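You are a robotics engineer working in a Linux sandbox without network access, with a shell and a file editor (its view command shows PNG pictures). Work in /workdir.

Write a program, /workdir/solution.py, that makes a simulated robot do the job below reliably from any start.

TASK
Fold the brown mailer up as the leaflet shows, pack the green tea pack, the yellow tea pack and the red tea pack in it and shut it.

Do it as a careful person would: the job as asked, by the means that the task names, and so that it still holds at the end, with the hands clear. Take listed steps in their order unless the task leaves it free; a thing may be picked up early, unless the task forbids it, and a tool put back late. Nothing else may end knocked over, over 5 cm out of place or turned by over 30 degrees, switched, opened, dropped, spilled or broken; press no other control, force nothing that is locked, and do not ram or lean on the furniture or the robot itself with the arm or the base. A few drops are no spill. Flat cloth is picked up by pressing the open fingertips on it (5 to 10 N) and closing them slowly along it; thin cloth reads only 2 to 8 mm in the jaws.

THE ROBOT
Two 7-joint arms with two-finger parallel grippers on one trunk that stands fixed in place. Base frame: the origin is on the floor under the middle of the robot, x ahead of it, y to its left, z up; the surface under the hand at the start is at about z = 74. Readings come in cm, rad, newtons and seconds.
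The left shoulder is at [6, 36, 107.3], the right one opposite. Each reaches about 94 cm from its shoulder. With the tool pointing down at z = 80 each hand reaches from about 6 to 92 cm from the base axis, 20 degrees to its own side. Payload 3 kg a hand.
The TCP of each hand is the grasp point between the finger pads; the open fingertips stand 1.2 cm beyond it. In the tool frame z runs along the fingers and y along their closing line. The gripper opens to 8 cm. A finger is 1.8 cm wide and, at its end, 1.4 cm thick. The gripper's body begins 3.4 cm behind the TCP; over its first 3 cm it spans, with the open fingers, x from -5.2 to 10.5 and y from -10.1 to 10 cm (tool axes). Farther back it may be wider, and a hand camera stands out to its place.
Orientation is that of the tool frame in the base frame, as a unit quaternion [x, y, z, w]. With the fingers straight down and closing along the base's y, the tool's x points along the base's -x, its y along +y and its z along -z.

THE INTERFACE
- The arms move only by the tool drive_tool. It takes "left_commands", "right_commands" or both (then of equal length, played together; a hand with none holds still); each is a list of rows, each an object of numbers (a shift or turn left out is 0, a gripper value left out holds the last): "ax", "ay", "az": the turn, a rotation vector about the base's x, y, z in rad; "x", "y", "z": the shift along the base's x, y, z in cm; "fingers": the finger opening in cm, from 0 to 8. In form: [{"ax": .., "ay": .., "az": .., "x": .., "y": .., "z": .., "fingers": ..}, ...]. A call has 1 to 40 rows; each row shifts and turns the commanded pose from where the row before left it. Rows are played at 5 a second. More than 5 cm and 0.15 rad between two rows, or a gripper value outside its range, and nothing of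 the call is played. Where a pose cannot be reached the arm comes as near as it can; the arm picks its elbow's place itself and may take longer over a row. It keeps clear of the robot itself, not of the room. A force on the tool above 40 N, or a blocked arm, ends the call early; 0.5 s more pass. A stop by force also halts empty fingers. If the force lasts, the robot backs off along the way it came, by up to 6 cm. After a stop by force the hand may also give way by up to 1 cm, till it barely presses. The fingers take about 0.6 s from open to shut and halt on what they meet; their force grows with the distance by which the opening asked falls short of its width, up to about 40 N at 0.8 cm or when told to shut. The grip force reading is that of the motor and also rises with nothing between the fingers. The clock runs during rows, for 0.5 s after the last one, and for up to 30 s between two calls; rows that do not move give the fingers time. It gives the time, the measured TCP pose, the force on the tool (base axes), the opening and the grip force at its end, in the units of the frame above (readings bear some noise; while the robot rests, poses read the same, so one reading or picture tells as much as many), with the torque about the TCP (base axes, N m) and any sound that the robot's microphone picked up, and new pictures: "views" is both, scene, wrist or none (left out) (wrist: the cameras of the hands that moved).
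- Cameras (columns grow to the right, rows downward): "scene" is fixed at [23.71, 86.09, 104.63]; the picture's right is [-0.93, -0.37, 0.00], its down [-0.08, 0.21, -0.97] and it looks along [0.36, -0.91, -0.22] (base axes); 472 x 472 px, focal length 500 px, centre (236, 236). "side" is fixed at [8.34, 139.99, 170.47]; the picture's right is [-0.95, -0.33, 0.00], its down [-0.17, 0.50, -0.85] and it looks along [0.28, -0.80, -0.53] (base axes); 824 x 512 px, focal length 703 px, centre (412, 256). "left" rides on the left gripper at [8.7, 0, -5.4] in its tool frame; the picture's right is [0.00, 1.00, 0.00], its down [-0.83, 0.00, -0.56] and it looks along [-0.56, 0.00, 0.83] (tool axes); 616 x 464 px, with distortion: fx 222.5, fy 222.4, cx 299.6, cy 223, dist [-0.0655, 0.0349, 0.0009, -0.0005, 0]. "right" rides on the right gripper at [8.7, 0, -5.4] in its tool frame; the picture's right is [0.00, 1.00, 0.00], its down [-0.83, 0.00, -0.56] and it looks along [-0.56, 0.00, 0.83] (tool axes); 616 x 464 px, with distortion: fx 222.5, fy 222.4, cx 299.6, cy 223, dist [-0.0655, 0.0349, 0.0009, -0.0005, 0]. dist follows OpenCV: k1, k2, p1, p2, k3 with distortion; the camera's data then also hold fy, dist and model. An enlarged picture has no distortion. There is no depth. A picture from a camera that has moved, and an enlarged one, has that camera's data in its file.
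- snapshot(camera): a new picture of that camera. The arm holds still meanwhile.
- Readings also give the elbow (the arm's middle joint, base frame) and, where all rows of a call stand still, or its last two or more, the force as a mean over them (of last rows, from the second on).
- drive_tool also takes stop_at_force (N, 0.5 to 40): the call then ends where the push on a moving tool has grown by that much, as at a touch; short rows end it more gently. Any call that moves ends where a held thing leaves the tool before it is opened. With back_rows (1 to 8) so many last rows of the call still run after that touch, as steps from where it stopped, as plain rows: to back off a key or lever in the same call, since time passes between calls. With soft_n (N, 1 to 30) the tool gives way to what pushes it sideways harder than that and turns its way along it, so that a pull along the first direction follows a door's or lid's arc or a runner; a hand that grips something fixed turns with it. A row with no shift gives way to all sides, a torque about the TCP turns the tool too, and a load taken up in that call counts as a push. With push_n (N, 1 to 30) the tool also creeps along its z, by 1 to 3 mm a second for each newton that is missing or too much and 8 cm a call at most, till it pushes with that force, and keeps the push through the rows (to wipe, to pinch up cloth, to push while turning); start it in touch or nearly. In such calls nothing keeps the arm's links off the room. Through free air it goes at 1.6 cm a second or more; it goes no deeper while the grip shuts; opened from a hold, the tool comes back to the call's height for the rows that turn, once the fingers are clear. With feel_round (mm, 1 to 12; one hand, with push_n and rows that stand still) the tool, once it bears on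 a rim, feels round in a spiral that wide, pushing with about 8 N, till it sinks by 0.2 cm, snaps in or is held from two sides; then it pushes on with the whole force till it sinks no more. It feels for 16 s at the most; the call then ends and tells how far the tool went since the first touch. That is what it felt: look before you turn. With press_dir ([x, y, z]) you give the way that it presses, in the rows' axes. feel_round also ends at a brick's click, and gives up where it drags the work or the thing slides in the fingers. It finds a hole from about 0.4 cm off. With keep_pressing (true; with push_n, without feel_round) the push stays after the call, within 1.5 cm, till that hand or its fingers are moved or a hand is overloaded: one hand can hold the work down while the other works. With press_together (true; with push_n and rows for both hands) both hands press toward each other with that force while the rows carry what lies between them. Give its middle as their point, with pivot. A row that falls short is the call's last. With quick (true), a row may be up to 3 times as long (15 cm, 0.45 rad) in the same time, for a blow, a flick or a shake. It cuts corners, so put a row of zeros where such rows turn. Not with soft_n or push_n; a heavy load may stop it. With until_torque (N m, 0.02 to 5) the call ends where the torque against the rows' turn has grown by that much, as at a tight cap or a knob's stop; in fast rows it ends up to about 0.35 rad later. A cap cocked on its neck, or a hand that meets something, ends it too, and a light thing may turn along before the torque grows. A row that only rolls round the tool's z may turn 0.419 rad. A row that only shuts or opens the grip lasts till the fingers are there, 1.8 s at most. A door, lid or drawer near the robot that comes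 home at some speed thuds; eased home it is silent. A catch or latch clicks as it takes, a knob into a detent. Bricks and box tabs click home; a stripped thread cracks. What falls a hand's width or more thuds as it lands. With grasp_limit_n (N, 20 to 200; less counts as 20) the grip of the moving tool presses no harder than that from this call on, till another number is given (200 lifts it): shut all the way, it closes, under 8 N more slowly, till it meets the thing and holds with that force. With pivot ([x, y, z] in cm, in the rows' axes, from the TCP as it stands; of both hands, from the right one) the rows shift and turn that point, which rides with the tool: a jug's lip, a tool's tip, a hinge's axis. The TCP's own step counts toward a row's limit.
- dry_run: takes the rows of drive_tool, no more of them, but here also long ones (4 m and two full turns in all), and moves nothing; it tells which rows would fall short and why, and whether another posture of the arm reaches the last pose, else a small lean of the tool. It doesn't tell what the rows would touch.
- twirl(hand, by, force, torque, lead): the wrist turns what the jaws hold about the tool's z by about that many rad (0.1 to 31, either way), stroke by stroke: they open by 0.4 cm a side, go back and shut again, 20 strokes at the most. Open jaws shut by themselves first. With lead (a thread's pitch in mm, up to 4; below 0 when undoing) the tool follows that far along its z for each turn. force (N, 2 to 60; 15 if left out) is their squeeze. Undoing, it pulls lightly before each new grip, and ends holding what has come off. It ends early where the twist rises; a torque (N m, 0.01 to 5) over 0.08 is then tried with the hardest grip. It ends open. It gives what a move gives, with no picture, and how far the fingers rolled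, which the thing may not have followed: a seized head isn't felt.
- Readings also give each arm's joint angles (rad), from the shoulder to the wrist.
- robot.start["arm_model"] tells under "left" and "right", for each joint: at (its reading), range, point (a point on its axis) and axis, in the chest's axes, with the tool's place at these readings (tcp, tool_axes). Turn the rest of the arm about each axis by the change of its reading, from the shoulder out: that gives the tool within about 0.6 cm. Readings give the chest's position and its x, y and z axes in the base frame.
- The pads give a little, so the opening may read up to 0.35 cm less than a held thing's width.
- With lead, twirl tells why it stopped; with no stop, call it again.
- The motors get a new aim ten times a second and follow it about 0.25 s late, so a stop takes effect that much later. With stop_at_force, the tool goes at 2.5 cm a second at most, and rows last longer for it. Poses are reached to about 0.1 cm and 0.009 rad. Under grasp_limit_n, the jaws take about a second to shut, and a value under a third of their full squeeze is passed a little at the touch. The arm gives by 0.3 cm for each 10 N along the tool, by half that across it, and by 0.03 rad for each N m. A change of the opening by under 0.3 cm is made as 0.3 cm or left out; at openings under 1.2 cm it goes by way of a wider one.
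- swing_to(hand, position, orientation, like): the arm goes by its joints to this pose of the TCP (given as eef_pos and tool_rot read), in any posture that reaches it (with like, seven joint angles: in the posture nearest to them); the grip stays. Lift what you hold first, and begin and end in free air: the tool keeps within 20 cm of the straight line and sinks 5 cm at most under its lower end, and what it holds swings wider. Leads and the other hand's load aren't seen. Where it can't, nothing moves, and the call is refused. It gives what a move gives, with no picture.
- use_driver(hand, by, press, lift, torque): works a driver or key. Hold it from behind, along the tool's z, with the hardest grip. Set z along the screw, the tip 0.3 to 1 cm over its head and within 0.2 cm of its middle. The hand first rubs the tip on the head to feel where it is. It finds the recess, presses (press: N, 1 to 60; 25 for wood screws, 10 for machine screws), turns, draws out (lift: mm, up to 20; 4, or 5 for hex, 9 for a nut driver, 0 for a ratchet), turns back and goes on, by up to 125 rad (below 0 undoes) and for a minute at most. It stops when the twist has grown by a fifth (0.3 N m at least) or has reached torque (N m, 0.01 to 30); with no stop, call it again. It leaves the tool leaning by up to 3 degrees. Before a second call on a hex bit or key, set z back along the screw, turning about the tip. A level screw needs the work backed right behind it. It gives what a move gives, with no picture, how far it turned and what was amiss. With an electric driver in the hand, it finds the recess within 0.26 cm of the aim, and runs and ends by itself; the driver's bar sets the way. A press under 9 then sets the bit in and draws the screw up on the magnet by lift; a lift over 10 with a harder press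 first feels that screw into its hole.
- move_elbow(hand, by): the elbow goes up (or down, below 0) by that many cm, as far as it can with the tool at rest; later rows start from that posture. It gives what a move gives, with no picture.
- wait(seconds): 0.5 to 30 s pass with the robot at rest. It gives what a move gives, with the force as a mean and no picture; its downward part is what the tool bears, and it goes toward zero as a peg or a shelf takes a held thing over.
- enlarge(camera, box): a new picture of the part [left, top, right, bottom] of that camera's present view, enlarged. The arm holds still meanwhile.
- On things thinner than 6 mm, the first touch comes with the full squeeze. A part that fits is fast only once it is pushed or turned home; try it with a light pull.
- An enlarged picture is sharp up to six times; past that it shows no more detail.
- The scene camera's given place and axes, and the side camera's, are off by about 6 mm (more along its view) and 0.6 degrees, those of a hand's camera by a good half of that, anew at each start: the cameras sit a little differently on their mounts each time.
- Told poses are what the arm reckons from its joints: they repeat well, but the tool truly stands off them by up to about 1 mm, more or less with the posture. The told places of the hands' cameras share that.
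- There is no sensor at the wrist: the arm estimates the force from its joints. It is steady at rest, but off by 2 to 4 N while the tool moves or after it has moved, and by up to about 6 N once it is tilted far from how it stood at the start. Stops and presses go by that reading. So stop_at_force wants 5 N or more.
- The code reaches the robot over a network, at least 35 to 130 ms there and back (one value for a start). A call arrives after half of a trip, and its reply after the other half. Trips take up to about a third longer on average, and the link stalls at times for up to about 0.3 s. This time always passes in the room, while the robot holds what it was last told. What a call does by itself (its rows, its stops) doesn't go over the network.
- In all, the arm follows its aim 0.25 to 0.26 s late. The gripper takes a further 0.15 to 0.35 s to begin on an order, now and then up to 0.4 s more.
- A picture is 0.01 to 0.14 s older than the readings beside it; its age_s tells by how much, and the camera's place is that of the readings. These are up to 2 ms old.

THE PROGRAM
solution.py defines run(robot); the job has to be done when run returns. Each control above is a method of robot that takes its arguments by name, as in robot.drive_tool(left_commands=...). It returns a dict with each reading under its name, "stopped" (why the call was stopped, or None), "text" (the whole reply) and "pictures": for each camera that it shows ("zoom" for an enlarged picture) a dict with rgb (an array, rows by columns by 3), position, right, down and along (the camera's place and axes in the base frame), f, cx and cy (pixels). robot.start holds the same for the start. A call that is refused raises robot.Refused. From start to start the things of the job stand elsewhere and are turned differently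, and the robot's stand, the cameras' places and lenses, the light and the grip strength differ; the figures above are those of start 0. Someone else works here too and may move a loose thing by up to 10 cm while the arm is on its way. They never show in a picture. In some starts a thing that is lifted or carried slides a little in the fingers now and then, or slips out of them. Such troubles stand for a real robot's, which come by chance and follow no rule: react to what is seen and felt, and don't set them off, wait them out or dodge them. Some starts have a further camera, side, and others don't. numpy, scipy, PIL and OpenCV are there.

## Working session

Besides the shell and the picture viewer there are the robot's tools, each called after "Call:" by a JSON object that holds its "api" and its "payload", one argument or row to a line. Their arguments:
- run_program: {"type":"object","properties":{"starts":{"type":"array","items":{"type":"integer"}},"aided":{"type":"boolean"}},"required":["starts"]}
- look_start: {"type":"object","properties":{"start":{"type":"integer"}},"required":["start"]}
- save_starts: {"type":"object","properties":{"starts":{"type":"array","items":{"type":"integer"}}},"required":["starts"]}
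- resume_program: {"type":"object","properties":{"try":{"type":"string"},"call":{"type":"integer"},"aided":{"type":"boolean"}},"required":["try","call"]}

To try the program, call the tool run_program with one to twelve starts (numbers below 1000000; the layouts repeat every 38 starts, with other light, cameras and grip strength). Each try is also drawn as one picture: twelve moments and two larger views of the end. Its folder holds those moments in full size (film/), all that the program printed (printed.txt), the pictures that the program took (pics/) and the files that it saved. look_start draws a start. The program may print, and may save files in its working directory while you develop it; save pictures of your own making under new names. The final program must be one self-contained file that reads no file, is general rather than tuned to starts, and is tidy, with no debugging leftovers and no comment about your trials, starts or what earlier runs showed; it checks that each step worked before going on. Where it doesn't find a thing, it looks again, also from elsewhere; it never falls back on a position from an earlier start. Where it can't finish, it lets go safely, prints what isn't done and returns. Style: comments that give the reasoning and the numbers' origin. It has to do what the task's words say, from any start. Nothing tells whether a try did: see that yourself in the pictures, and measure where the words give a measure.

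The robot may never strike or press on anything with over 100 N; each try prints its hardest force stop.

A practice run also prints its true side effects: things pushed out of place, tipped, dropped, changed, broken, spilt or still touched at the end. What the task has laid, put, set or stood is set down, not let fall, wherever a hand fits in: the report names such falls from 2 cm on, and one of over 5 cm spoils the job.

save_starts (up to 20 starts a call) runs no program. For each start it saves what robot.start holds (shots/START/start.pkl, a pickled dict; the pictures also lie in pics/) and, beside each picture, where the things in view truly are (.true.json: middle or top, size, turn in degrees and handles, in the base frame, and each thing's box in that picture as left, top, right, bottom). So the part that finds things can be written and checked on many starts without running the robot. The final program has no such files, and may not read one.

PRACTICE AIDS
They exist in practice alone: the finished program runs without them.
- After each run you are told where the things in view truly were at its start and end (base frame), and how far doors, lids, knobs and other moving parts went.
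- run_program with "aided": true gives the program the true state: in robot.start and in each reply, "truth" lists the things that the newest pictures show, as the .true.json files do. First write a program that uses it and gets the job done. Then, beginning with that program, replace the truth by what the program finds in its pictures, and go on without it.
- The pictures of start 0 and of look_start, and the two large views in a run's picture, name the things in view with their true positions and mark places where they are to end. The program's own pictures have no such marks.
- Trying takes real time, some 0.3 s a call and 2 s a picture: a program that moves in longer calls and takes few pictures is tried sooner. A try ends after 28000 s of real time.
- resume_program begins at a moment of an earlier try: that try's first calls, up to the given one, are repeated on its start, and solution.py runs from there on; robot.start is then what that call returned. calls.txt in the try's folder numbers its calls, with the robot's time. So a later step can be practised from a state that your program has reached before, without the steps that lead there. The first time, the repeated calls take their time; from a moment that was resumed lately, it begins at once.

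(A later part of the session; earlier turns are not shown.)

```bash
cd /workdir && cat p3.py p4.py
```

```text
# ---------------------------------------------------------------- seeing

class Camera:
    """What is learnt about a hand camera: the bare table's tone, and how it sits off its told place."""

    def __init__(self):
        self.table_tone = None
        self.mount = np.zeros(6)


class View:
    """One picture of a hand camera, freed of its distortion."""

    def __init__(self, picture, camera, hand_frame, opening):
        self.camera = camera
        self.p = vec(*picture['position'])
        self.axes = np.c_[picture['right'], picture['down'], picture['along']]
        self.f = vec(picture['f'], picture['fy'])
        self.c = vec(picture['cx'], picture['cy']) - 0.5    # counted from the first pixel's middle
        lens = vec((self.f[0], 0, self.c[0]), (0, self.f[1], self.c[1]), (0, 0, 1)), vec(*picture['dist'])
        rgb = cv2.GaussianBlur(cv2.undistort(picture['rgb'], *lens).astype('f4'), (0, 0), 0.8)
        # Ratios of the channels tell the colour whatever the light; the 4 tames the grain in the dark.
        r, g, b = np.moveaxis(np.log(rgb + 4), 2, 0)
        self.tone = np.dstack([r - b, r - g, g])
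        self.masks = {}
        # The picture's lower part shows the gripper itself, here as boxes a little too large.
        own = [vec(*product((-6, 2.4), (-11, 11), (-3.5, -8)))]
        own += [vec(*[(x * wide, s * (opening / 2 + y), z) for x in (-1, 1)
                      for wide, back, z in ((1.2, 1.8, 1.5), (1.6, 3.3, -3.4)) for y in (-0.3, back)])
                for s in (-1, 1)]
        self.free = cv2.erode(cv2.undistort(np.ones(r.shape, 'u1'), *lens), np.ones((5, 5)), borderValue=0)
        self.free[self.render(hand_frame, [(ORIGIN, corners) for corners in own]) > 0] = 0

    def inside(self, points, mount=None):
        """Points of the base frame in the camera's own."""
        mount = self.camera.mount if mount is None else mount
        return ((points - self.p) @ self.axes - mount[:3]) @ Rot.from_rotvec(mount[3:]).as_matrix()

    def project(self, points, mount=None):
        q = self.inside(points, mount)
        return q[..., :2] / np.maximum(q[..., 2:], 0.5) * self.f + self.c

    def sample(self, image, pixels, unseen=0.0):
        """The image at these pixels; unseen where they are off the picture or on the gripper."""
        u, v = np.moveaxis(np.rint(pixels).astype(int), -1, 0)
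        seen = (u >= 0) & (u < image.shape[1]) & (v >= 0) & (v < image.shape[0])
        u, v = u * seen, v * seen
        return np.where(seen & (self.free[v, u] > 0), image[v, u], unseen)

    def learn_table_tone(self):
        """Most of the middle of the table is bare, and nothing on it is both as bright and as grey."""
        pixels = self.project(ground(np.arange(52, 76), np.arange(-50, 51))).reshape(-1, 2)
        tone = np.stack([self.sample(self.tone[..., i], pixels, np.nan) for i in range(3)], 1)
        tone = tone[tone[:, 2] > np.nanpercentile(tone[:, 2], 80) - 0.3]
        self.camera.table_tone = np.median(tone[tone[:, 0] < np.percentile(tone[:, 0], 25) + 0.1], 0)

    def mask(self, colour):
        """1 where the picture has this colour, with soft edges.

        Against the table, log(red/blue) and log(red/green) are 0.30 and 0.14 on the card (up to
        twice that inside the box), 1.2 and 0.16 on yellow, 0.8 and 0.8 on red, -0.25 and -0.55
        on green. The limits lie about half way, so that edges stay where they are.
        """
        if colour not in self.masks:
            a, b, light = np.moveaxis(self.tone - self.camera.table_tone, 2, 0)
            found = {'table': (a > -0.1) & (a < 0.16) & (abs(b) < 0.08) & (abs(light + 0.1) < 0.45),
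                     'brown': (a > 0.16) & (a < 0.8) & (b > 0.05) & (b > 0.25 * a) & (b < 0.4),
                     'yellow': (a > 0.6) & (b < 0.25 * a),
                     'red': (b > 0.38) & (b > 0.65 * a),
                     'green': (b < -0.25) & (b < 1.2 * a)}[colour]
            found = cv2.medianBlur(found.astype('u1'), 3) * self.free
            if colour in PACKS:     # one convex patch, with the print on it filled in
                joined = cv2.morphologyEx(found, cv2.MORPH_CLOSE, np.ones((5, 5)))
                patches = cv2.findContours(joined, cv2.RETR_EXTERNAL, cv2.CHAIN_APPROX_SIMPLE)[0]
                found = np.zeros_like(found)
                for patch in sorted(patches, key=cv2.contourArea)[-1:]:
                    if cv2.contourArea(patch) > 30:
                        cv2.fillConvexPoly(found, cv2.convexHull(patch), 1)
            self.masks[colour] = cv2.GaussianBlur(found.astype('f4'), (0, 0), 0.8)
        return self.masks[colour]

    def hull(self, F, panel):
        """A slab's corners that bound its picture, in order, and their pixels; cut off 1 cm from the lens."""
        G, corners = panel
        depth = self.inside(F(G(corners)))[:, 2] - 1
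        i, j = np.nonzero((depth > 0)[:, None] & (depth <= 0))
        cut = corners[i] + (corners[j] - corners[i]) * (depth[i] / (depth[i] - depth[j]))[:, None]
        corners = np.r_[corners[depth > 0], cut]
        if not len(corners):
            return corners, corners[:, :2]
        pixels = self.project(F(G(corners)))
        order = cv2.convexHull(pixels.astype('f4'), returnPoints=False)[:, 0]
        return corners[order], pixels[order]

    def render(self, F, panels):
        image = np.zeros(self.tone.shape[:2], 'u1')
        for panel in panels:
            pixels = self.hull(F, panel)[1]
            if len(pixels):
                cv2.fillConvexPoly(image, np.rint(pixels * 16).astype('i4'), 1, shift=4)
        return image

    def edges(self, F, panels, colour, reach):
        """Points on the model's outline, and where within reach of each the colour really ends.

        Gives for those that found an edge: their panel, their place in it, the edge's pixel and
        the outward normal in cm a pixel; then the number of points that were in sight.
        """
        index, points, normals = [], [], []
        for k, panel in enumerate(panels):
            corners, pixels = self.hull(F, panel)
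            for a, b, d in zip(corners, np.roll(corners, -1, 0), np.roll(pixels, -1, 0) - pixels):
                if np.linalg.norm(d) > 3:
                    for t in steps(0, 1, 0.4 / np.linalg.norm(b - a))[1:-1]:
                        index.append(k)
                        points.append(a + (b - a) * t)
                        normals.append(unit((d[1], -d[0])))
        index, points, normals = np.array(index, int), np.reshape(points, (-1, 3)), np.reshape(normals, (-1, 2))
        placed = place(F, panels, index, points)
        pixels, scale = self.project(placed), self.f[0] / self.inside(placed)[:, 2:]
        # Not on the outline are edges with more of the model beyond them, and the slits between panels.
        model = self.render(F, panels)
        keep = np.all([self.sample(model, pixels + normals * np.maximum(d * scale, 2), 1) == 0
                       for d in (0.2, 0.5, 0.8)] + [self.sample(self.free, pixels - 4 * normals) > 0], 0)
        index, points, pixels, normals, scale = (x[keep] for x in (index, points, pixels, normals, scale))
        offsets = np.linspace(-reach, reach, 41)
        line = pixels[:, None] + offsets[:, None] * (normals * scale)[:, None]
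        level = map_coordinates(self.mask(colour), [line[..., 1], line[..., 0]], order=1, mode='nearest') - 0.5
        ends = (level[:, :-1] > 0) & (level[:, 1:] <= 0)
        rows, k = np.arange(len(index)), np.where(ends, abs(offsets[:-1]), np.inf).argmin(1)
        share = level[rows, k] / np.maximum(level[rows, k] - level[rows, k + 1], 1e-6)
        edge = line[rows, k] + share[:, None] * (line[rows, k + 1] - line[rows, k])
        return (*(x[ends[rows, k]] for x in (index, points, edge, normals / scale)), len(index))


def ground(xs, ys, height=0):
    """A grid of points on the table."""
    return np.stack(np.broadcast_arrays(vec(*xs)[:, None], vec(*ys), TABLE + height), -1)


def place(F, panels, index, points):
    """Points given in the frames of their panels, in the base frame."""
    R, p = vec(*[G.R.as_matrix() for G, _ in panels]), vec(*[G.p for G, _ in panels])
    return (np.einsum('nij,nj->ni', R[index], points) + p[index]) @ F.R.as_matrix().T + F.p


def candidates(views, panels, colour, xs, ys, yaws):
    """Poses on a grid at which most of the model falls on its colour: the best of some turns, best first."""
    points = np.vstack([G(share * V + (1 - share) * V.mean(0))[::2] for G, V in panels for share in (0.85, 0.4)])
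    grid = ground(xs, ys).reshape(-1, 1, 3)

    def cover(yaw):
        seen = [v.sample(v.mask(colour), v.project(grid + turn(EZ, yaw).apply(points)), np.nan) for v in views]
        return np.nan_to_num(np.fmax.reduce(seen), nan=0.7).mean(1)

    score = vec(*map(cover, yaws))
    best = score.max(1)
    peaks = [i for i in np.argsort(-best) if best[i] >= max(best[i - 1], best[(i + 1) % len(best)])]
    return [Frame.flat(*grid[score[i].argmax(), 0, :2], yaws[i]) for i in peaks[:5]]


def fit(views, model, angles, colour, F, loose=(), cameras=()):
    """Slide and turn a model on the table till its outline lies on the colour's edges.

    The loose angles and the mounts of the cameras are fitted along. Gives the frame, the
    angles and the share of the outline that was found within 0.25 cm.
    """
    first = np.r_[F.p[:2], F.yaw, [angles.get(k, 0) for k in loose], [m for c in cameras for m in c.mount]]
    # What keeps values in place that the pictures say little about: an edge point is good to
    # 0.1 cm, a mount to 0.3 cm and 0.006 rad by the robot's description.
    spread = np.r_[3, 3, 10, [10] * len(loose), ([0.3] * 3 + [0.006] * 3) * len(cameras)]
    expected = np.r_[first[:3 + len(loose)], np.zeros(6 * len(cameras))]
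    rigid = model(angles)

    def unpack(x):
        bent = {**angles, **dict(zip(loose, x[3:]))}
        mounts = dict(zip(cameras, x[3 + len(loose):].reshape(-1, 6)))
        return Frame.flat(*x[:3]), bent, model(bent) if loose else rigid, mounts

    def misses(x, edges):
        G, _, panels, mounts = unpack(x)
        return np.concatenate([((v.project(place(G, panels, index, points), mounts.get(v.camera)) - edge) * normals).sum(1)
                               for v, (index, points, edge, normals, _) in zip(views, edges)])

    x = first
    for reach in (2.0, 1.2, 0.6, 0.5):
        F, _, panels, _ = unpack(x)
        edges = [v.edges(F, panels, colour, reach) for v in views]
        x = least_squares(lambda x: np.r_[misses(x, edges), 0.1 * (x - expected) / spread], x,
                          loss='cauchy', f_scale=reach / 4, x_scale=spread, max_nfev=12).x
        F, angles_now, _, mounts = unpack(x)
        for camera, mount in mounts.items():
            camera.mount = mount
    return F, angles_now, (abs(misses(x, edges)) < 0.25).sum() / max(20, sum(e[-1] for e in edges))


class Job(Arms):
    """The arms together with what their cameras have found out."""

    def __init__(self, robot):
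        super().__init__(robot)
        self.cameras = {h: Camera() for h in HANDS}
        self.F = None           # the mailer's frame
        self.angles = {}        # its creases
        self.packs = {}         # colour: (frame, sizes)
        self.table = None       # near edge, leaflet's foot, right edge, left edge
        self.packed = []        # the colours that are in the mailer
        self.load = None        # the hand that carries a pack, and the way it has come
        self.views = []         # the newest pictures from the hands' homes

    def view(self, hand):
        picture = self.call('snapshot', camera=hand)['pictures'][hand]
        view = View(picture, self.cameras[hand], Frame(*self.pose(hand)), self.opening(hand))
        if view.camera.table_tone is None:
            view.learn_table_tone()
        return view

    def ceiling(self):
        """The TCP's height at which the fingers pass over the mailer as it stands."""
        return 4 + max(6, *(G(V)[:, 2].max() for G, V in mailer(self.angles)))

    def park(self, hands=HANDS):
        hands = [h for h in hands if np.linalg.norm(self.aim[h][0] - home(h)[0]) > 0.1]
        if hands:
            self.lift(hands, self.ceiling())
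            # Hands that are near each other part before they turn.
            self.go({h: (self.aim[h][0] + 0.6 * (home(h)[0] - self.aim[h][0]), None) for h in hands}, step=4.8)
            self.fly({h: home(h) for h in hands})

    def hover(self, ways):
        """Bring the hands over these waypoints; wrists that have far to turn do so at home."""
        tops = {h: raised(w, max(0, TABLE + self.ceiling() - w[0][2])) for h, w in ways.items()}
        turning = [h for h in ways if abs(self.winding(h, *tops[h][:2])[1]) > 25]
        self.lift(ways, self.ceiling())
        if turning:
            self.go({h: (home(h)[0], None) for h in turning}, step=4.8)
            self.fly({h: (home(h)[0], *tops[h][1:]) for h in turning})
        self.fly(tops)

    def approach(self, ways):
        """Go to waypoints by the mailer, making sure on the way that nobody has moved it."""
        self.hover(ways)
        self.confirm(ways)
        self.go(ways)
        self.confirm(ways)

    def confirm(self, hands):
        views = [self.view(h) for h in hands]
        model = [v.render(self.F, mailer(self.angles)) * v.free > 0 for v in views]
        found = sum((v.mask(c) > 0.5)[m].sum() for v, m in zip(views, model) for c in ('brown', *PACKS))
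        self.share = found / max(1, sum(m.sum() for m in model))
        if self.share < 0.8:
            raise Trouble('the mailer is not where it was')

    def locate(self, views, loose=(), cameras=()):
        """Find the mailer where it was, or else anywhere on the middle of the table."""
        tries = [fit(views, mailer, self.angles, 'brown', self.F, loose)] if self.F else []
        if not tries or tries[0][2] < 0.6:
            starts = candidates(views, mailer(self.angles), 'brown',
                                np.arange(34, 82, 2), np.arange(-30, 31, 2), np.arange(0, 360, 5))
            tries += [fit(views, mailer, self.angles, 'brown', F, loose) for F in starts]
        F, angles, self.share = max(tries, key=lambda t: t[2])
        if cameras:
            F, angles, self.share = fit(views, mailer, angles, 'brown', F, loose, cameras)
        if self.share < 0.45:
            raise Trouble('the mailer is not to be seen as it should be')
        self.F, self.angles = F, angles

    def measure(self, crease, choices):
        """Take for a crease the angle that explains the newest pictures best."""
        def wrong(angle):
            panels = mailer({**self.angles, crease: angle})
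            return sum((abs(v.render(self.F, panels) - v.mask('brown')) * v.free).sum() for v in self.views)

        self.angles[crease] = min(choices, key=wrong)
        return self.angles[crease]

    def look(self, loose=(), cameras=()):
        """Take the hands home and find the mailer from there."""
        self.park()
        self.views = [self.view(h) for h in HANDS]
        self.locate(self.views, loose, cameras)

    def survey(self):
        """Find the mailer and the table, and how the cameras really sit.

        Their told places would put the blank off by half a centimetre. That error turns with the
        hand, so pictures of the blank from three sides give it away.
        """
        self.F, cameras = None, list(self.cameras.values())
        self.look(cameras=cameras)
        views, middle = list(self.views), self.F(BLANK_MIDDLE)
        middle = vec(np.clip(middle[0], 48, 60), np.clip(middle[1], -8, 8), TABLE)
        for bearing, height in ((100, 24), (55, 30)):
            outward = {'left': vec(cosd(bearing), sind(bearing), 0), 'right': vec(cosd(bearing), -sind(bearing), 0)}
            self.fly({h: (middle + 19 * d + height * EZ, tool(d), 8) for h, d in outward.items()})
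            views += [self.view(h) for h in HANDS]
        self.locate(views, cameras=cameras)
        if self.share < 0.75:
            raise Trouble('the pictures of the blank do not agree')
        self.find_table()

    def find_table(self):
        xs, ys = np.arange(22, 112), np.arange(-80, 81)
        grid = ground(xs, ys)
        bare, brown = (np.max([v.sample(v.mask(c), v.project(grid)) for v in self.views], 0) > 0.5
                       for c in ('table', 'brown'))
        near = np.argmax(bare[:, abs(ys) < 50].mean(1) > 0.3)
        across = bare[near + 3:near + 45].mean(0) > 0.3
        right, left = (s * min(abs(ys[(s * ys > 45) & ~across]), default=80) for s in (-1, 1))
        # The leaflet's paper looks like the table, but its lowest drawings are brown. They are seen
        # about 3 cm behind its foot.
        blank = np.max([v.sample(cv2.dilate(v.render(self.F, mailer(self.angles)), np.ones((7, 7))), v.project(grid))
                        for v in self.views], 0) > 0
        drawings = cv2.erode((brown & ~blank).astype('u1'), np.ones((3, 3)))[:, abs(ys) < 35].any(1)
        far = min(xs[drawings & (xs > xs[near] + 30)] - 4, default=None)
        if far is None:
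            raise Trouble('the leaflet is not to be seen')
        self.table = (xs[near], far, right, left)

    def find_pack(self, colour, views, lying=None):
        """Fit a pack on the table, on whichever face it lies."""
        view = max(views, key=lambda v: v.mask(colour).sum())
        rows, columns = np.nonzero(view.mask(colour) > 0.5)
        if not len(rows):
            raise Trouble(f'the {colour} pack is not to be seen')
        ray = view.axes @ np.r_[(vec(columns.mean(), rows.mean()) - view.c) / view.f, 1]
        x, y, _ = view.p + ray * (TABLE + 1.5 - view.p[2]) / ray[2]
        wide, long, high = PACK_SIZE
        tries = []
        for sizes in [lying] if lying else [dict(zip('xyz', s)) for s in (PACK_SIZE, (high, long, wide), (wide, high, long))]:
            for yaw in (0, 45, 90, 135):
                tries.append(fit([view], block, sizes, colour, Frame.flat(x, y, yaw)))
        F, sizes, self.share = max(tries, key=lambda t: t[2] + 0.1 * (t[1]['z'] == high))
        if self.share < 0.6:
            raise Trouble(f'the {colour} pack is not to be seen clearly')
        self.packs[colour] = F, sizes
        return F
```

```bash
cd /workdir && cat p5.py
```

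```text
# ---------------------------------------------------------------- packs

def pack_grip(job, hand, F, sizes):
    """Jaws across a pack's narrow side, the fingertips 1.45 cm down it."""
    p = F((0, 0, sizes['z'] - 1.45 + TIP[2]))
    R = max((F.R * tool(s * EY) for s in (-1, 1)), key=lambda R: min(40, job.wrist_room(hand, [(p, R)]))
            - R.apply(EX) @ unit(p - job.shoulder[hand]))
    # Beyond the upright reach the wrist leans back toward the shoulder.
    lean = np.clip(2.5 * (job.reach(hand, p) - REACH + 1), 0, 28)
    return p, turn(np.cross(p - job.shoulder[hand], EZ), lean) * R, sizes['x'] + 1.5


def take_pack(job, colour):
    """Pick a pack up from the table; gives the hand and where that took hold."""
    F, sizes = job.packs[colour]
    hand = min(HANDS, key=lambda h: job.reach(h, F.p))
    for _ in range(4):
        # Look from close above, and again if the pack was not quite where the hand was going.
        above = raised(pack_grip(job, hand, F, sizes), 6)
        job.fly({hand: raised(above, 6)})
        job.go({hand: above})
        before, F = F, job.find_pack(colour, [job.view(hand)], sizes)
        if np.linalg.norm(F.p - before.p) < 1 and abs(wrap(2 * (F.yaw - before.yaw))) < 20:
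            break
    grip = pack_grip(job, hand, F, sizes)
    job.go({hand: raised(grip, 2.5)})
    job.go({hand: grip}, step=1, stop_at_force=15)
    job.grip(hand, 0)
    if abs(job.opening(hand) - sizes['x']) > 0.5:
        raise Trouble(f'the {hand} hand has not got the {colour} pack')
    job.load = (hand, [grip[:2]])
    return hand, grip[:2]


def carry(job, way, step=3.0):
    """Move the pack in hand, keeping its trail for a way back."""
    hand, trail = job.load
    trail += [w[:2] for w in way]
    job.go({hand: way}, step=step)
    if job.opening(hand) < 2:
        raise Trouble('the pack has slipped out of the fingers')


def lower(job, hand, waypoint):
    """Let the pack down till it stands; it may have slid in the fingers. Gives how high up that was."""
    job.go({hand: raised(waypoint, 1.5)}, step=1)
    job.go({hand: raised(waypoint, -0.3)}, step=0.15, feel=True, stop_at_force=7)
    return job.pose(hand)[0][2] - waypoint[0][2]


def release(job, hand):
    job.grip(hand, job.opening(hand) + 0.65)
    job.load = None
    job.go({hand: raised(job.aim[hand], 2.7)}, step=1)


def in_the_way(job, p):
    """Whether a pack there would be met by the blank as it slides and turns, or by the fingers later."""
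    G = work_frame(job)
    X, Y, _ = G.local(p)
    swept = min(to_segment(p, a, b) for a, b in ((job.F(BLANK_MIDDLE), turning_place(job)),
                                                 (turning_place(job), G(BLANK_MIDDLE))))
    return swept < BLANK_RADIUS + 6 or (abs(X) < 36.5 and -8 < Y < 7) or (abs(X) < 18 and Y < 0) \
        or min(job.reach(h, p) for h in HANDS) > REACH - 1


def set_aside(job, colour):
    """Put a pack on the nearest free place that is out of the way and within easy reach."""
    near, _, right, left = job.table
    here = job.packs[colour][0].p
    others = [F.p for c, (F, _) in job.packs.items() if c != colour]
    places = sorted(ground(np.arange(near + 8, 80), np.arange(right + 7, left - 6)).reshape(-1, 3),
                    key=lambda p: np.linalg.norm(p - here))
    there = next((p for p in places if p[1] * here[1] > 0 and all(np.linalg.norm(p - o) > 10.5 for o in others)
                  and not any(in_the_way(job, p + 1.5 * d) for d in (EX, -EX, EY, -EY))), None)
    if there is None:
        raise Trouble(f'there is no room to put the {colour} pack aside')
    hand, grip = take_pack(job, colour)
    down = (grip[0] + there - here, grip[1])
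    # As low as it can go, so that a pack that slips does not tumble.
    height = 4.5 if any(to_segment(o, here, there) < 10 for o in others) else 1.5
    carry(job, [raised(grip, height), raised(down, height)])
    lower(job, hand, down)
    release(job, hand)


def in_box(F, X, z, Y=0):
    return F.at((X, Y, z), tool(-EY))


def put_in(job, colour):
    """Pack from the left to the right.

    The fingers and the side wall leave room for packs only up to 4.2 cm from the middle, so the
    first two are shifted left to make way for the third.
    """
    order = len(job.packed)
    hand, grip = take_pack(job, colour)
    F, side = job.F, 1 if hand == 'right' else -1
    tips = grip[0][2] - TABLE - TIP[2] + 2 * HALF      # the fingertips' height with the pack on the floor
    carry(job, [raised(grip, 4.5)])
    # Low over the table and in front of the lid's wing, then up beside the wall and over it.
    carry(job, job.flight(hand, in_box(F, 27 * side, tips + 4.2, 2.5)))
    job.confirm([other(hand)])
    X = (-4.1, 1.8, 4.15)[order]
    carry(job, [in_box(F, 17 * side, tips + 4.2), in_box(F, 15 * side, tips + 7.4), in_box(F, X, tips + 7.4)])
    high = lower(job, hand, in_box(F, X, tips))
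    if high > 1.3:
        raise Trouble(f'something in the mailer is in the way of the {colour} pack')
    if order == 1:
        job.go({hand: [in_box(F, X, tips + high + 0.3), in_box(F, 0, tips + high + 0.3)]}, step=0.4)
        job.go({hand: in_box(F, 0, tips + high)}, step=0.2)
    release(job, hand)
    if order == 1:
        job.grip(hand, 0)
        job.go({hand: [in_box(F, 3.9, 4.5), in_box(F, 3.9, 1.9)]}, step=1.5)
        job.go({hand: in_box(F, 1.8, 1.9)}, step=0.25)
        job.go({hand: in_box(F, 2.5, 1.9)})


def is_packed(job, colour):
    """Whether the pack's colour is seen inside the mailer's walls."""
    room = [(ORIGIN, vec(*product((-9, 9), (-5.8, 5.8), (0.3, 4.5))))]
    seen = [(v.mask(colour) * v.render(job.F, room)).sum() for v in job.views]
    return sum(seen) > max(30, 0.8 * sum(v.mask(colour).sum() for v in job.views))


# ---------------------------------------------------------------- the flat blank

EARS = ((1, -1), (1, 1), (-1, 1), (-1, -1))


def work_frame(job):
    """Where both arms reach all of the mailer: its front toward the robot, turned 15 degrees so that
    the wrists pass each other, the box well on the table and the flat lid short of the leaflet."""
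    near, far, _, _ = job.table
    return Frame.flat(min(max(51, near + 10), far - 30), 0, -105)


def turning_place(job):
    """Where the blank's middle is while it turns: little of it over the table's edge, none at the leaflet."""
    near, far, _, _ = job.table
    return vec(min(max(55, near + 14), far - BLANK_RADIUS - 1), -1, TABLE)


class Flap:
    """Waypoints for the back of a finger at the free edge of a flap that lies flat."""

    def __init__(self, F, crease, side, length, camera=-1, opening=0):
        self.F, self.crease, self.out = F, vec(*crease, 0), side * EX
        self.length, self.camera, self.opening = length, camera * EY, opening

    def at(self, r, z, lean=-2):
        """The fingertip's outer edge r from the crease and z over the table, the wrist leaning outward."""
        edge = (self.opening / 2 + FINGER) * np.sign(tool(self.camera).apply(EY) @ -self.out)
        return self.F.at(self.crease + r * self.out + z * EZ, tool(self.camera, lean, self.out),
                         TIP + edge * EY, self.opening)

    def under(self, angle, r, lean, crease=(0, HALF)):
        """That edge against the underside of the flap as it stands at this angle."""
        return self.at(crease[0] + r * cosd(angle) + HALF * sind(angle),
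                       crease[1] + r * sind(angle) - HALF * cosd(angle), lean)

    def ready(self):
        return self.at(self.length + 0.7, 1)

    def raise_edge(self, job, hand, height):
        """No finger gets under flat card, but one that presses on its cut edge takes it up by friction."""
        job.go({hand: self.at(self.length + 0.7, -0.1)}, step=0.3, rest=2)
        self.crease[2] += job.pose(hand)[0][2] - self.at(0, 0)[0][2] - 0.03    # the table as this arm feels it
        job.go({hand: [self.at(self.length + 0.7, 0.1), self.at(self.length + 0.6, 0)]})
        job.go({hand: self.at(self.length - 0.25, 0)}, step=0.12)
        # 0.25 cm inside the edge's arc presses with about 4 N; a little more as the crease begins to resist.
        job.go({hand: [self.at(np.sqrt(self.length ** 2 - z * z) - 0.25 - 0.08 * min(z, 3), z)
                       for z in steps(0, height, 0.4)[1:]]})


def room_for(job, hand, way):
    """The least margin, in cm or the like, to the arm's reach, its wrist's stops and the leaflet."""
    far = job.table[1]
    # The leaflet leans back, so only the fingers count in full.
    outermost = max(max(w[0][0] + 6, w[0][0] + 11 * w[1].apply(EX)[0] - 2, w[0][0] + 10 * abs(w[1].apply(EY)[0]))
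                    for w in way)
    return min(min(REACH + 2 - job.reach(hand, w[0]) for w in way), job.wrist_room(hand, way) / 4 - 1,
               min(job.reach(hand, w[0]) - 30 for w in way), far + 2 - outermost)


def plan_ear(job, ears):
    """The ear to fold, with the hand for it and the other's hold on the blank, that leaves most room."""
    plans = []
    for (sx, sy), hand, camera, X, hold_camera in product(ears, HANDS, (-1, 1), (11.6, 16), (-1, 1)):
        flap = Flap(job.F, (sx * EAR_X, sy * 8.3), sx, EAR_LENGTH, camera)
        way = [flap.ready(), flap.under(158, 4.3, 10)]
        hold = job.F.at((-sx * X, 0, 0.02), tool(hold_camera * EY), TIP, 8)
        # Seen from above, each hand has to keep about 14 cm off the line of the other arm.
        apart = min(min(to_segment(w[0], job.shoulder[other(hand)], hold[0]),
                        to_segment(hold[0], job.shoulder[hand], w[0])) for w in way)
        crossed = (hold[0] - way[1][0])[1] * (1 if hand == 'left' else -1) > 6
        room = min(room_for(job, hand, way), room_for(job, other(hand), [hold]), apart - 14, 4) - 10 * crossed
        plans.append((room - 0.1 * (camera + hold_camera) - 0.02 * X, (sx, sy), hand, flap, hold))
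    return max(plans, key=lambda plan: plan[0])[1:]


def fold_ear(job, ears):
    """Bend one of these ears over to 158 degrees, from which it springs back to stand upright."""
    ear, hand, flap, hold = plan_ear(job, ears)
    holder = other(hand)
    job.approach({holder: raised(hold, 1.5), hand: flap.ready()})
    job.go({holder: hold}, step=0.4, rest=2)    # 0.3 cm into the card: some 10 N
    flap.raise_edge(job, hand, 2.5)
    job.go({hand: [flap.under(a, np.interp(a, (32, 90), (5, 4.3)), np.interp(a, (32, 90), (-2, 10)))
                   for a in steps(32, 158, 6)]})
    job.wait(4)
    job.go({hand: [flap.under(a, 4.3, 10) for a in steps(158, 78, 10)] + [flap.at(2.5, 8, 10)]})
    job.angles['ear', *ear] = 90


def ear_grip(F, ear, lean=0, wall=0, back=0, opening=None, camera=-1):
    """Jaws on a standing ear whose wall is at this angle; the wrist leans toward the wall's free edge."""
    sx, sy = ear
    return wall_frame(F, sy, wall).at((sx * EAR_X, sy * (WALL_Y + 2.6), HALF + 4.1),
                                      tool(camera * EY, lean, sy * EY), (0, 0, 0.3 + back), opening)


def take_ear(job, hand, F, ear, lean=0, camera=-1):
    job.go({hand: ear_grip(F, ear, lean, camera=camera)}, step=1.5)
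    job.pinch(hand, 'ear')


def leave_ear(job, hand, F, ear, lean=0, wall=0, camera=-1):
    job.grip(hand, 4)
    job.go({hand: ear_grip(F, ear, lean, wall, back=4, camera=camera)}, step=1.5)


def slide_blank(job, ears):
    """Pull the blank by a standing ear to the turning place, turn it and bring it to the work place.

    If no wrist can go all the way, it goes as far as one can.
    """
    F, G = job.F, work_frame(job)
    rest = wrap(G.yaw - F.yaw)
    plans = []
    for by in [rest] + [rest - np.sign(rest) * 360] * int(abs(rest) > 120):
        stops = [(*F(BLANK_MIDDLE)[:2], F.yaw / 3), (*G(BLANK_MIDDLE)[:2], (F.yaw + by) / 3)]
        if abs(by) > 20:
            stops[1:1] = [(*turning_place(job)[:2], stop[2]) for stop in stops]
        frames = [F] + [Frame(vec(x, y, TABLE) - turn(EZ, 3 * a).apply(BLANK_MIDDLE), turn(EZ, 3 * a))
                        for x, y, a in path(*stops, size=1.5)]
        for ear, hand, camera in product(ears, HANDS, (-1, 1)):
            way = [ear_grip(frame, ear, camera=camera) for frame in frames]
            n = next(n for n in range(len(way), -1, -2) if n < 2 or room_for(job, hand, way[:n]) > 0)
            if n > 1:
                left = abs(wrap(frames[n - 1].yaw - G.yaw)) + 3 * np.linalg.norm(frames[n - 1].p - G.p)
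                plans.append((min(room_for(job, hand, way[:n]), 6) - left - abs(by) / 100,
                              ear, hand, camera, way[:n], frames[n - 1]))
    if not plans:
        raise Trouble('no hand can slide the blank')
    _, ear, hand, camera, way, end = max(plans, key=lambda plan: plan[0])
    job.approach({hand: ear_grip(F, ear, back=3.5, opening=5, camera=camera)})
    take_ear(job, hand, F, ear, camera=camera)
    job.go({hand: way}, rest=2)
    job.F = end
    leave_ear(job, hand, end, ear, camera=camera)


def lay_out(job):
    """The next step toward the blank lying at the work place with its four ears standing; False if none is left."""
    job.look()
    standing = [ear for ear in EARS if job.measure(('ear', *ear), range(0, 125, 5)) > 65]
    job.locate(job.views)
    for colour in PACKS:
        job.find_pack(colour, job.views)
    G = work_frame(job)
    placed = np.linalg.norm(job.F.p - G.p) < 2 and abs(wrap(job.F.yaw - G.yaw)) < 3
    blocking = [c for c in PACKS if in_the_way(job, job.packs[c][0].p)]
    if blocking:
        set_aside(job, max(blocking, key=lambda c: abs(job.packs[c][0].p[1])))
    elif standing and not placed:
        slide_blank(job, standing)
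    elif len(standing) < 4:
        fold_ear(job, [ear for ear in EARS if ear not in standing])
    else:
        return False
    return True
```

```bash
cd /workdir && cat p6.py
```

```text
# ---------------------------------------------------------------- walls

def wall_grip(F, angle, up=2.2, opening=None):
    """The left hand's jaws on the left end of the front wall, their pads this far up from its crease."""
    return wall_frame(F, -1, angle).at((-8.05, -WALL_Y - up, HALF), turn(EX, 90) * tool(-EX), (0, 0, 0.3), opening)


def raise_walls(job):
    """Stand the front and the back wall up, and leave both in the left hand's keeping.

    Neither can be overbent far enough to stand alone. The right hand raises each by its ear; the
    left one pinches the front wall so deep that the end of its body lies on the back wall's ear.
    """
    F, front, back = job.F, (1, -1), (1, 1)
    job.approach({'right': ear_grip(F, front, 22, back=3.5, opening=5)})
    take_ear(job, 'right', F, front, 22)
    job.go({'right': [ear_grip(F, front, 22, a) for a in steps(0, 66, 5)]})
    job.angles['wall', -1] = 65
    job.hover({'left': wall_grip(F, 65, 9, 2)})
    job.go({'left': wall_grip(F, 65, 9)})
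    job.go({'left': wall_grip(F, 65)}, step=1)
    job.pinch('left', 'front wall')
    leave_ear(job, 'right', F, front, 22, 66)
    job.lift(['right'], 14)
    job.go({'left': [wall_grip(F, a) for a in steps(65, 83, 4)]})
    job.angles['wall', -1] = 83

    # The wrist cannot follow the back wall all the way in one grip. Held at 58 degrees it rests at 30.
    ready = ear_grip(F, back, 38, back=3.5, opening=5)
    job.hover({'right': ready})
    job.go({'right': ready})
    take_ear(job, 'right', F, back, 38)
    job.go({'right': [ear_grip(F, back, 38, a) for a in steps(0, 58, 5)]})
    job.wait(4)
    job.go({'right': [ear_grip(F, back, 38, a) for a in steps(58, 30, 5)]})
    job.grip('right', 2.5)
    job.go({'right': ear_grip(F, back, 68, 30)})
    job.pinch('right', 'ear')
    job.go({'right': [ear_grip(F, back, 68, a) for a in steps(30, 92, 4)]})
    job.angles['wall', 1] = 90

    job.go({'left': wall_grip(F, 95, 2.1)}, swing=0.05, rest=2)
    job.angles['wall', -1] = 92
    leave_ear(job, 'right', F, back, 68, 92)


def roll_side(job, side):
    """Take a side's strip up by its end and roll it over the ears, till the jaws are astride it."""
    hand, F = hand_at(side), job.F
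    flap = Flap(F, (side * SIDE_X, -0.5), side, SIDE_LENGTH, opening=6)
    job.hover({hand: flap.ready()})
    job.go({hand: flap.ready()})
    flap.raise_edge(job, hand, 4)
    # The strip bends at all three creases at once; the wrist leans out to keep its body off the end.
    job.go({hand: [flap.under(a, np.interp(a, (20, 45), (11.5, 10.7)), np.interp(a, (20, 40, 70, 90), (-2, 22, 22, 12)))
                   for a in steps(20, 88, 4)]}, step=1)
    # The outer wall now lies against the ears, and the inner one turns about their top edge.
    job.go({hand: [flap.under(a, 4.4, np.interp(a, (90, 150), (12, 0)), (-0.5, 5.95))
                   for a in steps(90, 180, 8)]}, step=1)
    job.go({hand: [F.at((side * X, -0.5, z), tool(-EY)) for X, z in ((9.23, 4.5), (9.49, 3.2), (9.49, 2.6))]}, step=0.5)


def lock_side(job, side):
    """Press the inner wall out against the ears and down, till its two tabs click into the floor's slots."""
    hand, F = hand_at(side), job.F

    def pad(X, z):
        """The inner finger's pad at X, with the jaws 3 cm apart."""
        return F.at((side * (X + 1.5), -0.5, z), tool(-EY))

    job.grip(hand, 3)
    for out in (10.4, 10.6, 10.8):
        # The wall ends up at X = 9; the two arms give 0.08 cm a newton, so 10.4 is a push of 11 N.
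        # The pad's friction then pulls the wall down.
        job.go({hand: pad(7.8, 1.8)}, step=0.3)
        job.go({hand: pad(out, 2.25)}, step=0.15, rest=2)
        job.clicks = 0
        if job.go({hand: pad(out - 0.3, 0.7)}, step=0.12, rest=2, feel=True) and job.clicks < 2:
            job.go({hand: pad(8.8, 0.65)}, step=0.07, rest=2, feel=True)
        job.go({hand: pad(8.5, 2.6)}, step=0.3)
        if job.clicks:
            break
    else:
        raise Trouble(f'the tabs on the {hand} have not clicked home')
    job.grip(hand, 6)
    job.angles.update({(name, side): 90 for name in ('outer', 'top', 'inner')})


def build_box(job):
    raise_walls(job)
    roll_side(job, 1)
    lock_side(job, 1)

    # The right side now keeps both walls up. The right hand holds the box while the left rolls its side.
    def hold(back=0, opening=None):
        return job.F.at((7.2, -WALL_Y, 3.9), tool(EX, 10), (0, 0, back), opening)

    job.hover({'right': hold(5, 3)})
    job.go({'right': hold(5)})
    job.go({'right': hold()}, step=1)
    job.pinch('right', 'front wall')
    job.grip('left', 3)
    roll_side(job, -1)
    lock_side(job, -1)
    job.grip('right', 3)
    job.angles['wall', -1] = 90


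def pack_next(job):
    """Put the next pack in; False if all are in."""
    job.look(['lid'])
    job.packed = [c for c in PACKS if is_packed(job, c)]
    waiting = [c for c in PACKS if c not in job.packed]
    if waiting:
        job.find_pack(waiting[0], job.views)
        put_in(job, waiting[0])
    return bool(waiting)


# ---------------------------------------------------------------- lid

def lid_frame(F, lid):
    """The upright lid tipped forward by this angle."""
    return F.about(LID_HINGE, EX, lid)


def tuck_frame(F, lid, tuck):
    return lid_frame(F, lid).about(LID_HINGE + LID_LENGTH * EZ, EX, tuck)


def on_lid(lid, r):
    """The point of the lid's outer face r short of the ridge between lid and tuck."""
    return lid_frame(ORIGIN, lid)(LID_HINGE + (0, HALF, LID_LENGTH - r))


def on_tuck(lid, tuck, r, off=HALF):
    """The point of the tuck's outer face r beyond that ridge."""
    return tuck_frame(ORIGIN, lid, tuck)(LID_HINGE + (0, off, LID_LENGTH + r))


def tuck_grip(F, side, lid=0, tuck=0, back=0, opening=None):
    """Jaws on the tuck's end, toward this side of the box and the camera toward the other."""
    return tuck_frame(F, lid, tuck).at(LID_HINGE + (4 * side, 0, LID_LENGTH + 3.9), tool(-side * EX), (0, 0, back), opening)


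def take_tuck(job, side):
    hand = hand_at(-side)
    job.approach({hand: tuck_grip(job.F, side, back=4, opening=6)})
    job.go({hand: tuck_grip(job.F, side)}, step=1.5)
    job.pinch(hand, 'tuck')
    return hand


def fold_wing(job, side):
    """Sweep a wing round with a level hand and squeeze it against the lid: from 163 degrees it
    springs back to 96 and so passes inside the wall. The other hand holds the lid meanwhile."""
    hand, F, gap = hand_at(side), job.F, 3.4

    def pad(x, y, opening=None):
        """The tip of the front finger's pad x outward and y back from the wing's crease."""
        return F.at(LID_HINGE + (side * (WING_X + x), y + gap / 2, 6.3), tool(-side * EX, 85, side * EX), TIP, opening)

    def behind(angle, r):
        """The front finger's back against the wing at this angle."""
        return pad(r * cosd(angle) + HALF * sind(angle), FINGER - r * sind(angle) + HALF * cosd(angle))

    holder = take_tuck(job, side)
    job.go({holder: tuck_grip(F, side, back=-0.1)})     # a little weight on the box, or it slides
    job.fly({hand: pad(14, 3, gap)})
    job.go({hand: pad(3.9, 2.3)})
    job.go({hand: [behind(a, np.interp(a, (0, 40), (3.9, 4.3))) for a in steps(0, 90, 7)]}, step=1)
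    job.go({hand: [pad(-1.4, -2.8), pad(-2.9, -2.15)]}, step=0.6)
    job.grip(hand, 1.2)
    job.wait(4)
    job.grip(hand, gap)
    job.go({hand: [pad(-1.4, -2.8), pad(1.5, -2.95)]}, step=0.6)
    job.go({hand: pad(14, -1)})
    job.fly({hand: home(hand)})
    job.grip(holder, 6)
    job.angles['wing', side] = 96


def start_tuck(job):
    """Bend the tuck as far as a pinching wrist can: from 50 degrees it springs back to 25."""
    hand = take_tuck(job, -1)
    pressed = Frame(job.F.p - 0.35 * EZ, job.F.R)       # about 12 N down keep the light box from sliding
    job.go({hand: [tuck_grip(pressed, -1, 0, a) for a in steps(0, 50, 5)]})
    job.wait(3)
    job.go({hand: [tuck_grip(pressed, -1, 0, a) for a in steps(50, 28, 5)]})
    job.grip(hand, 5)
    job.go({hand: tuck_grip(job.F, -1, 0, 28, back=5)})
    job.angles['tuck'] = 25


def crease_tuck(job):
    """Press the tuck on to 98 degrees under the gripper's body; it rests at 55.

    A push from straight above runs down the upright lid and so cannot shift the box.
    """
    def roof(lid, tuck, lean, up=0):
        """The body on the tuck, the shut fingers half a centimetre in front of its end."""
        card = [on_tuck(lid, tuck, r, off) for r in np.linspace(0, TUCK_LENGTH, 27) for off in (HALF, -HALF)]
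        leaning = turn(EX, lean)
        _, y, z = leaning.inv().apply(card + [on_lid(lid, 0)]).T
        tips = z.max() - PALM + up
        # The fingers' backs thicken toward the body.
        front = (y - np.interp(z - tips, (0, 1.5, 4.25), (FINGER, 1.43, 2.48))).min() - 0.5 - 0.4 * up
        return job.F.at(leaning.apply((0, front, tips)), leaning * tool(-EX), TIP, 0)

    job.approach({'left': roof(2, 25, 0, 2.5)})
    job.go({'left': roof(2, 25, 0, 0.3)}, step=0.6)
    job.go({'left': [roof(*x) for x in path((2, 25, 0), (4, 60, 0), (4, 98, 12))]}, step=0.8)
    job.wait(3)
    job.go({'left': [roof(*x) for x in path((4, 98, 12), (3, 50, 0), size=8)]})
    job.angles['tuck'] = 55


def shut_lid(job):
    """Take the ridge between open jaws and carry the tuck inside the front wall.

    The tuck's end clears that wall only from 102 degrees on, and its spring against the wall is what
    keeps the lid shut, so it is bent to 110 and no more. The front fingertip bends it while the lid
    is still steep and the push goes downward; then the rear one takes over the lid.
    """
    F, gap, rear = job.F, 6.5, 6.6

    def jaws(point, lean, y, opening=None):
        """The point between the fingertips y behind their middle, on this point of the mailer."""
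        leaning = turn(EX, lean)
        return F.at(point - y * leaning.apply(EY), leaning * tool(-EX), TIP, opening)

    def astride(lid, front):
        """The tuck's angle and the hand's lean with both fingertips touching."""
        tuck = brentq(lambda t: np.linalg.norm(on_lid(lid, rear) - on_tuck(lid, t, front)) - gap, 60, 150)
        _, y, z = on_lid(lid, rear) - on_tuck(lid, tuck, front)
        return tuck, np.degrees(np.arctan2(z, y))

    lid, tuck = job.angles['lid'], job.angles['tuck']
    bent, lean = astride(30, 3.7)
    job.approach({'left': jaws(on_tuck(lid, tuck, 3.7, 2.5), lean, -gap / 2, gap)})
    job.go({'left': jaws(on_tuck(lid, tuck, 3.7), lean, -gap / 2)}, step=0.5)
    job.go({'left': [jaws(on_tuck(*x, 3.7), lean, -gap / 2)
                     for x in path((lid, tuck), (max(lid, 10), 85), (30, bent))]}, step=0.8)
    # Letting the front fingertip creep up the tuck keeps the rear one loaded, and the box pressed down.
    job.go({'left': [jaws(on_lid(a, rear), astride(a, front)[1], gap / 2)
                     for a, front in path((30, 3.7), (45, 3.2), (60, 2.8), (73, 2.4), size=2)]}, step=0.8)
    lean = astride(73, 2.4)[1]
    job.go({'left': jaws(on_lid(74, rear), lean, 4, 8)}, step=0.25, rest=3)
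    job.go({'left': [jaws(on_lid(a, rear), lean * (90 - a) / 16, 4) for a in steps(74, 93, 2)]})
    job.wait(5)
    job.lift(['left'], 14)
    job.angles.update(lid=90, tuck=90)


def close_next(job):
    """The next step toward the shut mailer; False once it is shut."""
    job.park()
    job.views = [job.view(h) for h in HANDS]
    if job.angles['lid'] > 80:
        job.measure('lid', range(20, 96, 2))
    job.locate(job.views, ['lid'])
    if job.angles['lid'] > 84:
        return False
    flat = [side for side in (1, -1) if job.measure(('wing', side), range(0, 125, 4)) < 80]
    tuck = job.measure('tuck', range(0, 95, 3))
    if flat:
        fold_wing(job, flat[0])
    elif tuck < 15:
        start_tuck(job)
    elif tuck < 42:
        crease_tuck(job)
    else:
        shut_lid(job)
    return True


# ---------------------------------------------------------------- the job

def let_go(job):
    """Free both hands without dropping or dragging anything, and take them home."""
    if job.load and job.opening(job.load[0]) > 2:
        hand, trail = job.load
        here = min(range(len(trail)), key=lambda i: np.linalg.norm(trail[i][0] - job.aim[hand][0]))
        job.go({hand: trail[max(here, 1):0:-1]})
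        lower(job, hand, trail[0])
        release(job, hand)
    job.load = None
    for hand in HANDS:
        if job.opening(hand) < 3:
            job.grip(hand, job.opening(hand) + 1.5)
    job.park()


def persist(job, step, times):
    """Repeat a step till it says that nothing is left; after trouble it starts from a new look."""
    trouble = None
    for _ in range(times):
        try:
            if not step(job):
                return
        except Trouble as error:
            trouble = error
            print(f'{error}; trying again')
            let_go(job)
    raise trouble or Trouble('it does not come out as it should')


STAGES = (('finding the blank', Job.survey, 3), ('laying the blank out', lay_out, 24), ('folding the walls', build_box, 1),
          ('packing the tea', pack_next, 10), ('shutting the lid', close_next, 14))


def run(robot):
    job = Job(robot)
    for i, (_, step, times) in enumerate(STAGES):
        try:
            persist(job, step, times)
        except Trouble as error:
            print(f'Stopped because {error}. Not done:', ', '.join(stage[0] for stage in STAGES[i:]))
            return
    print('The mailer is folded, packed and shut.')
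```

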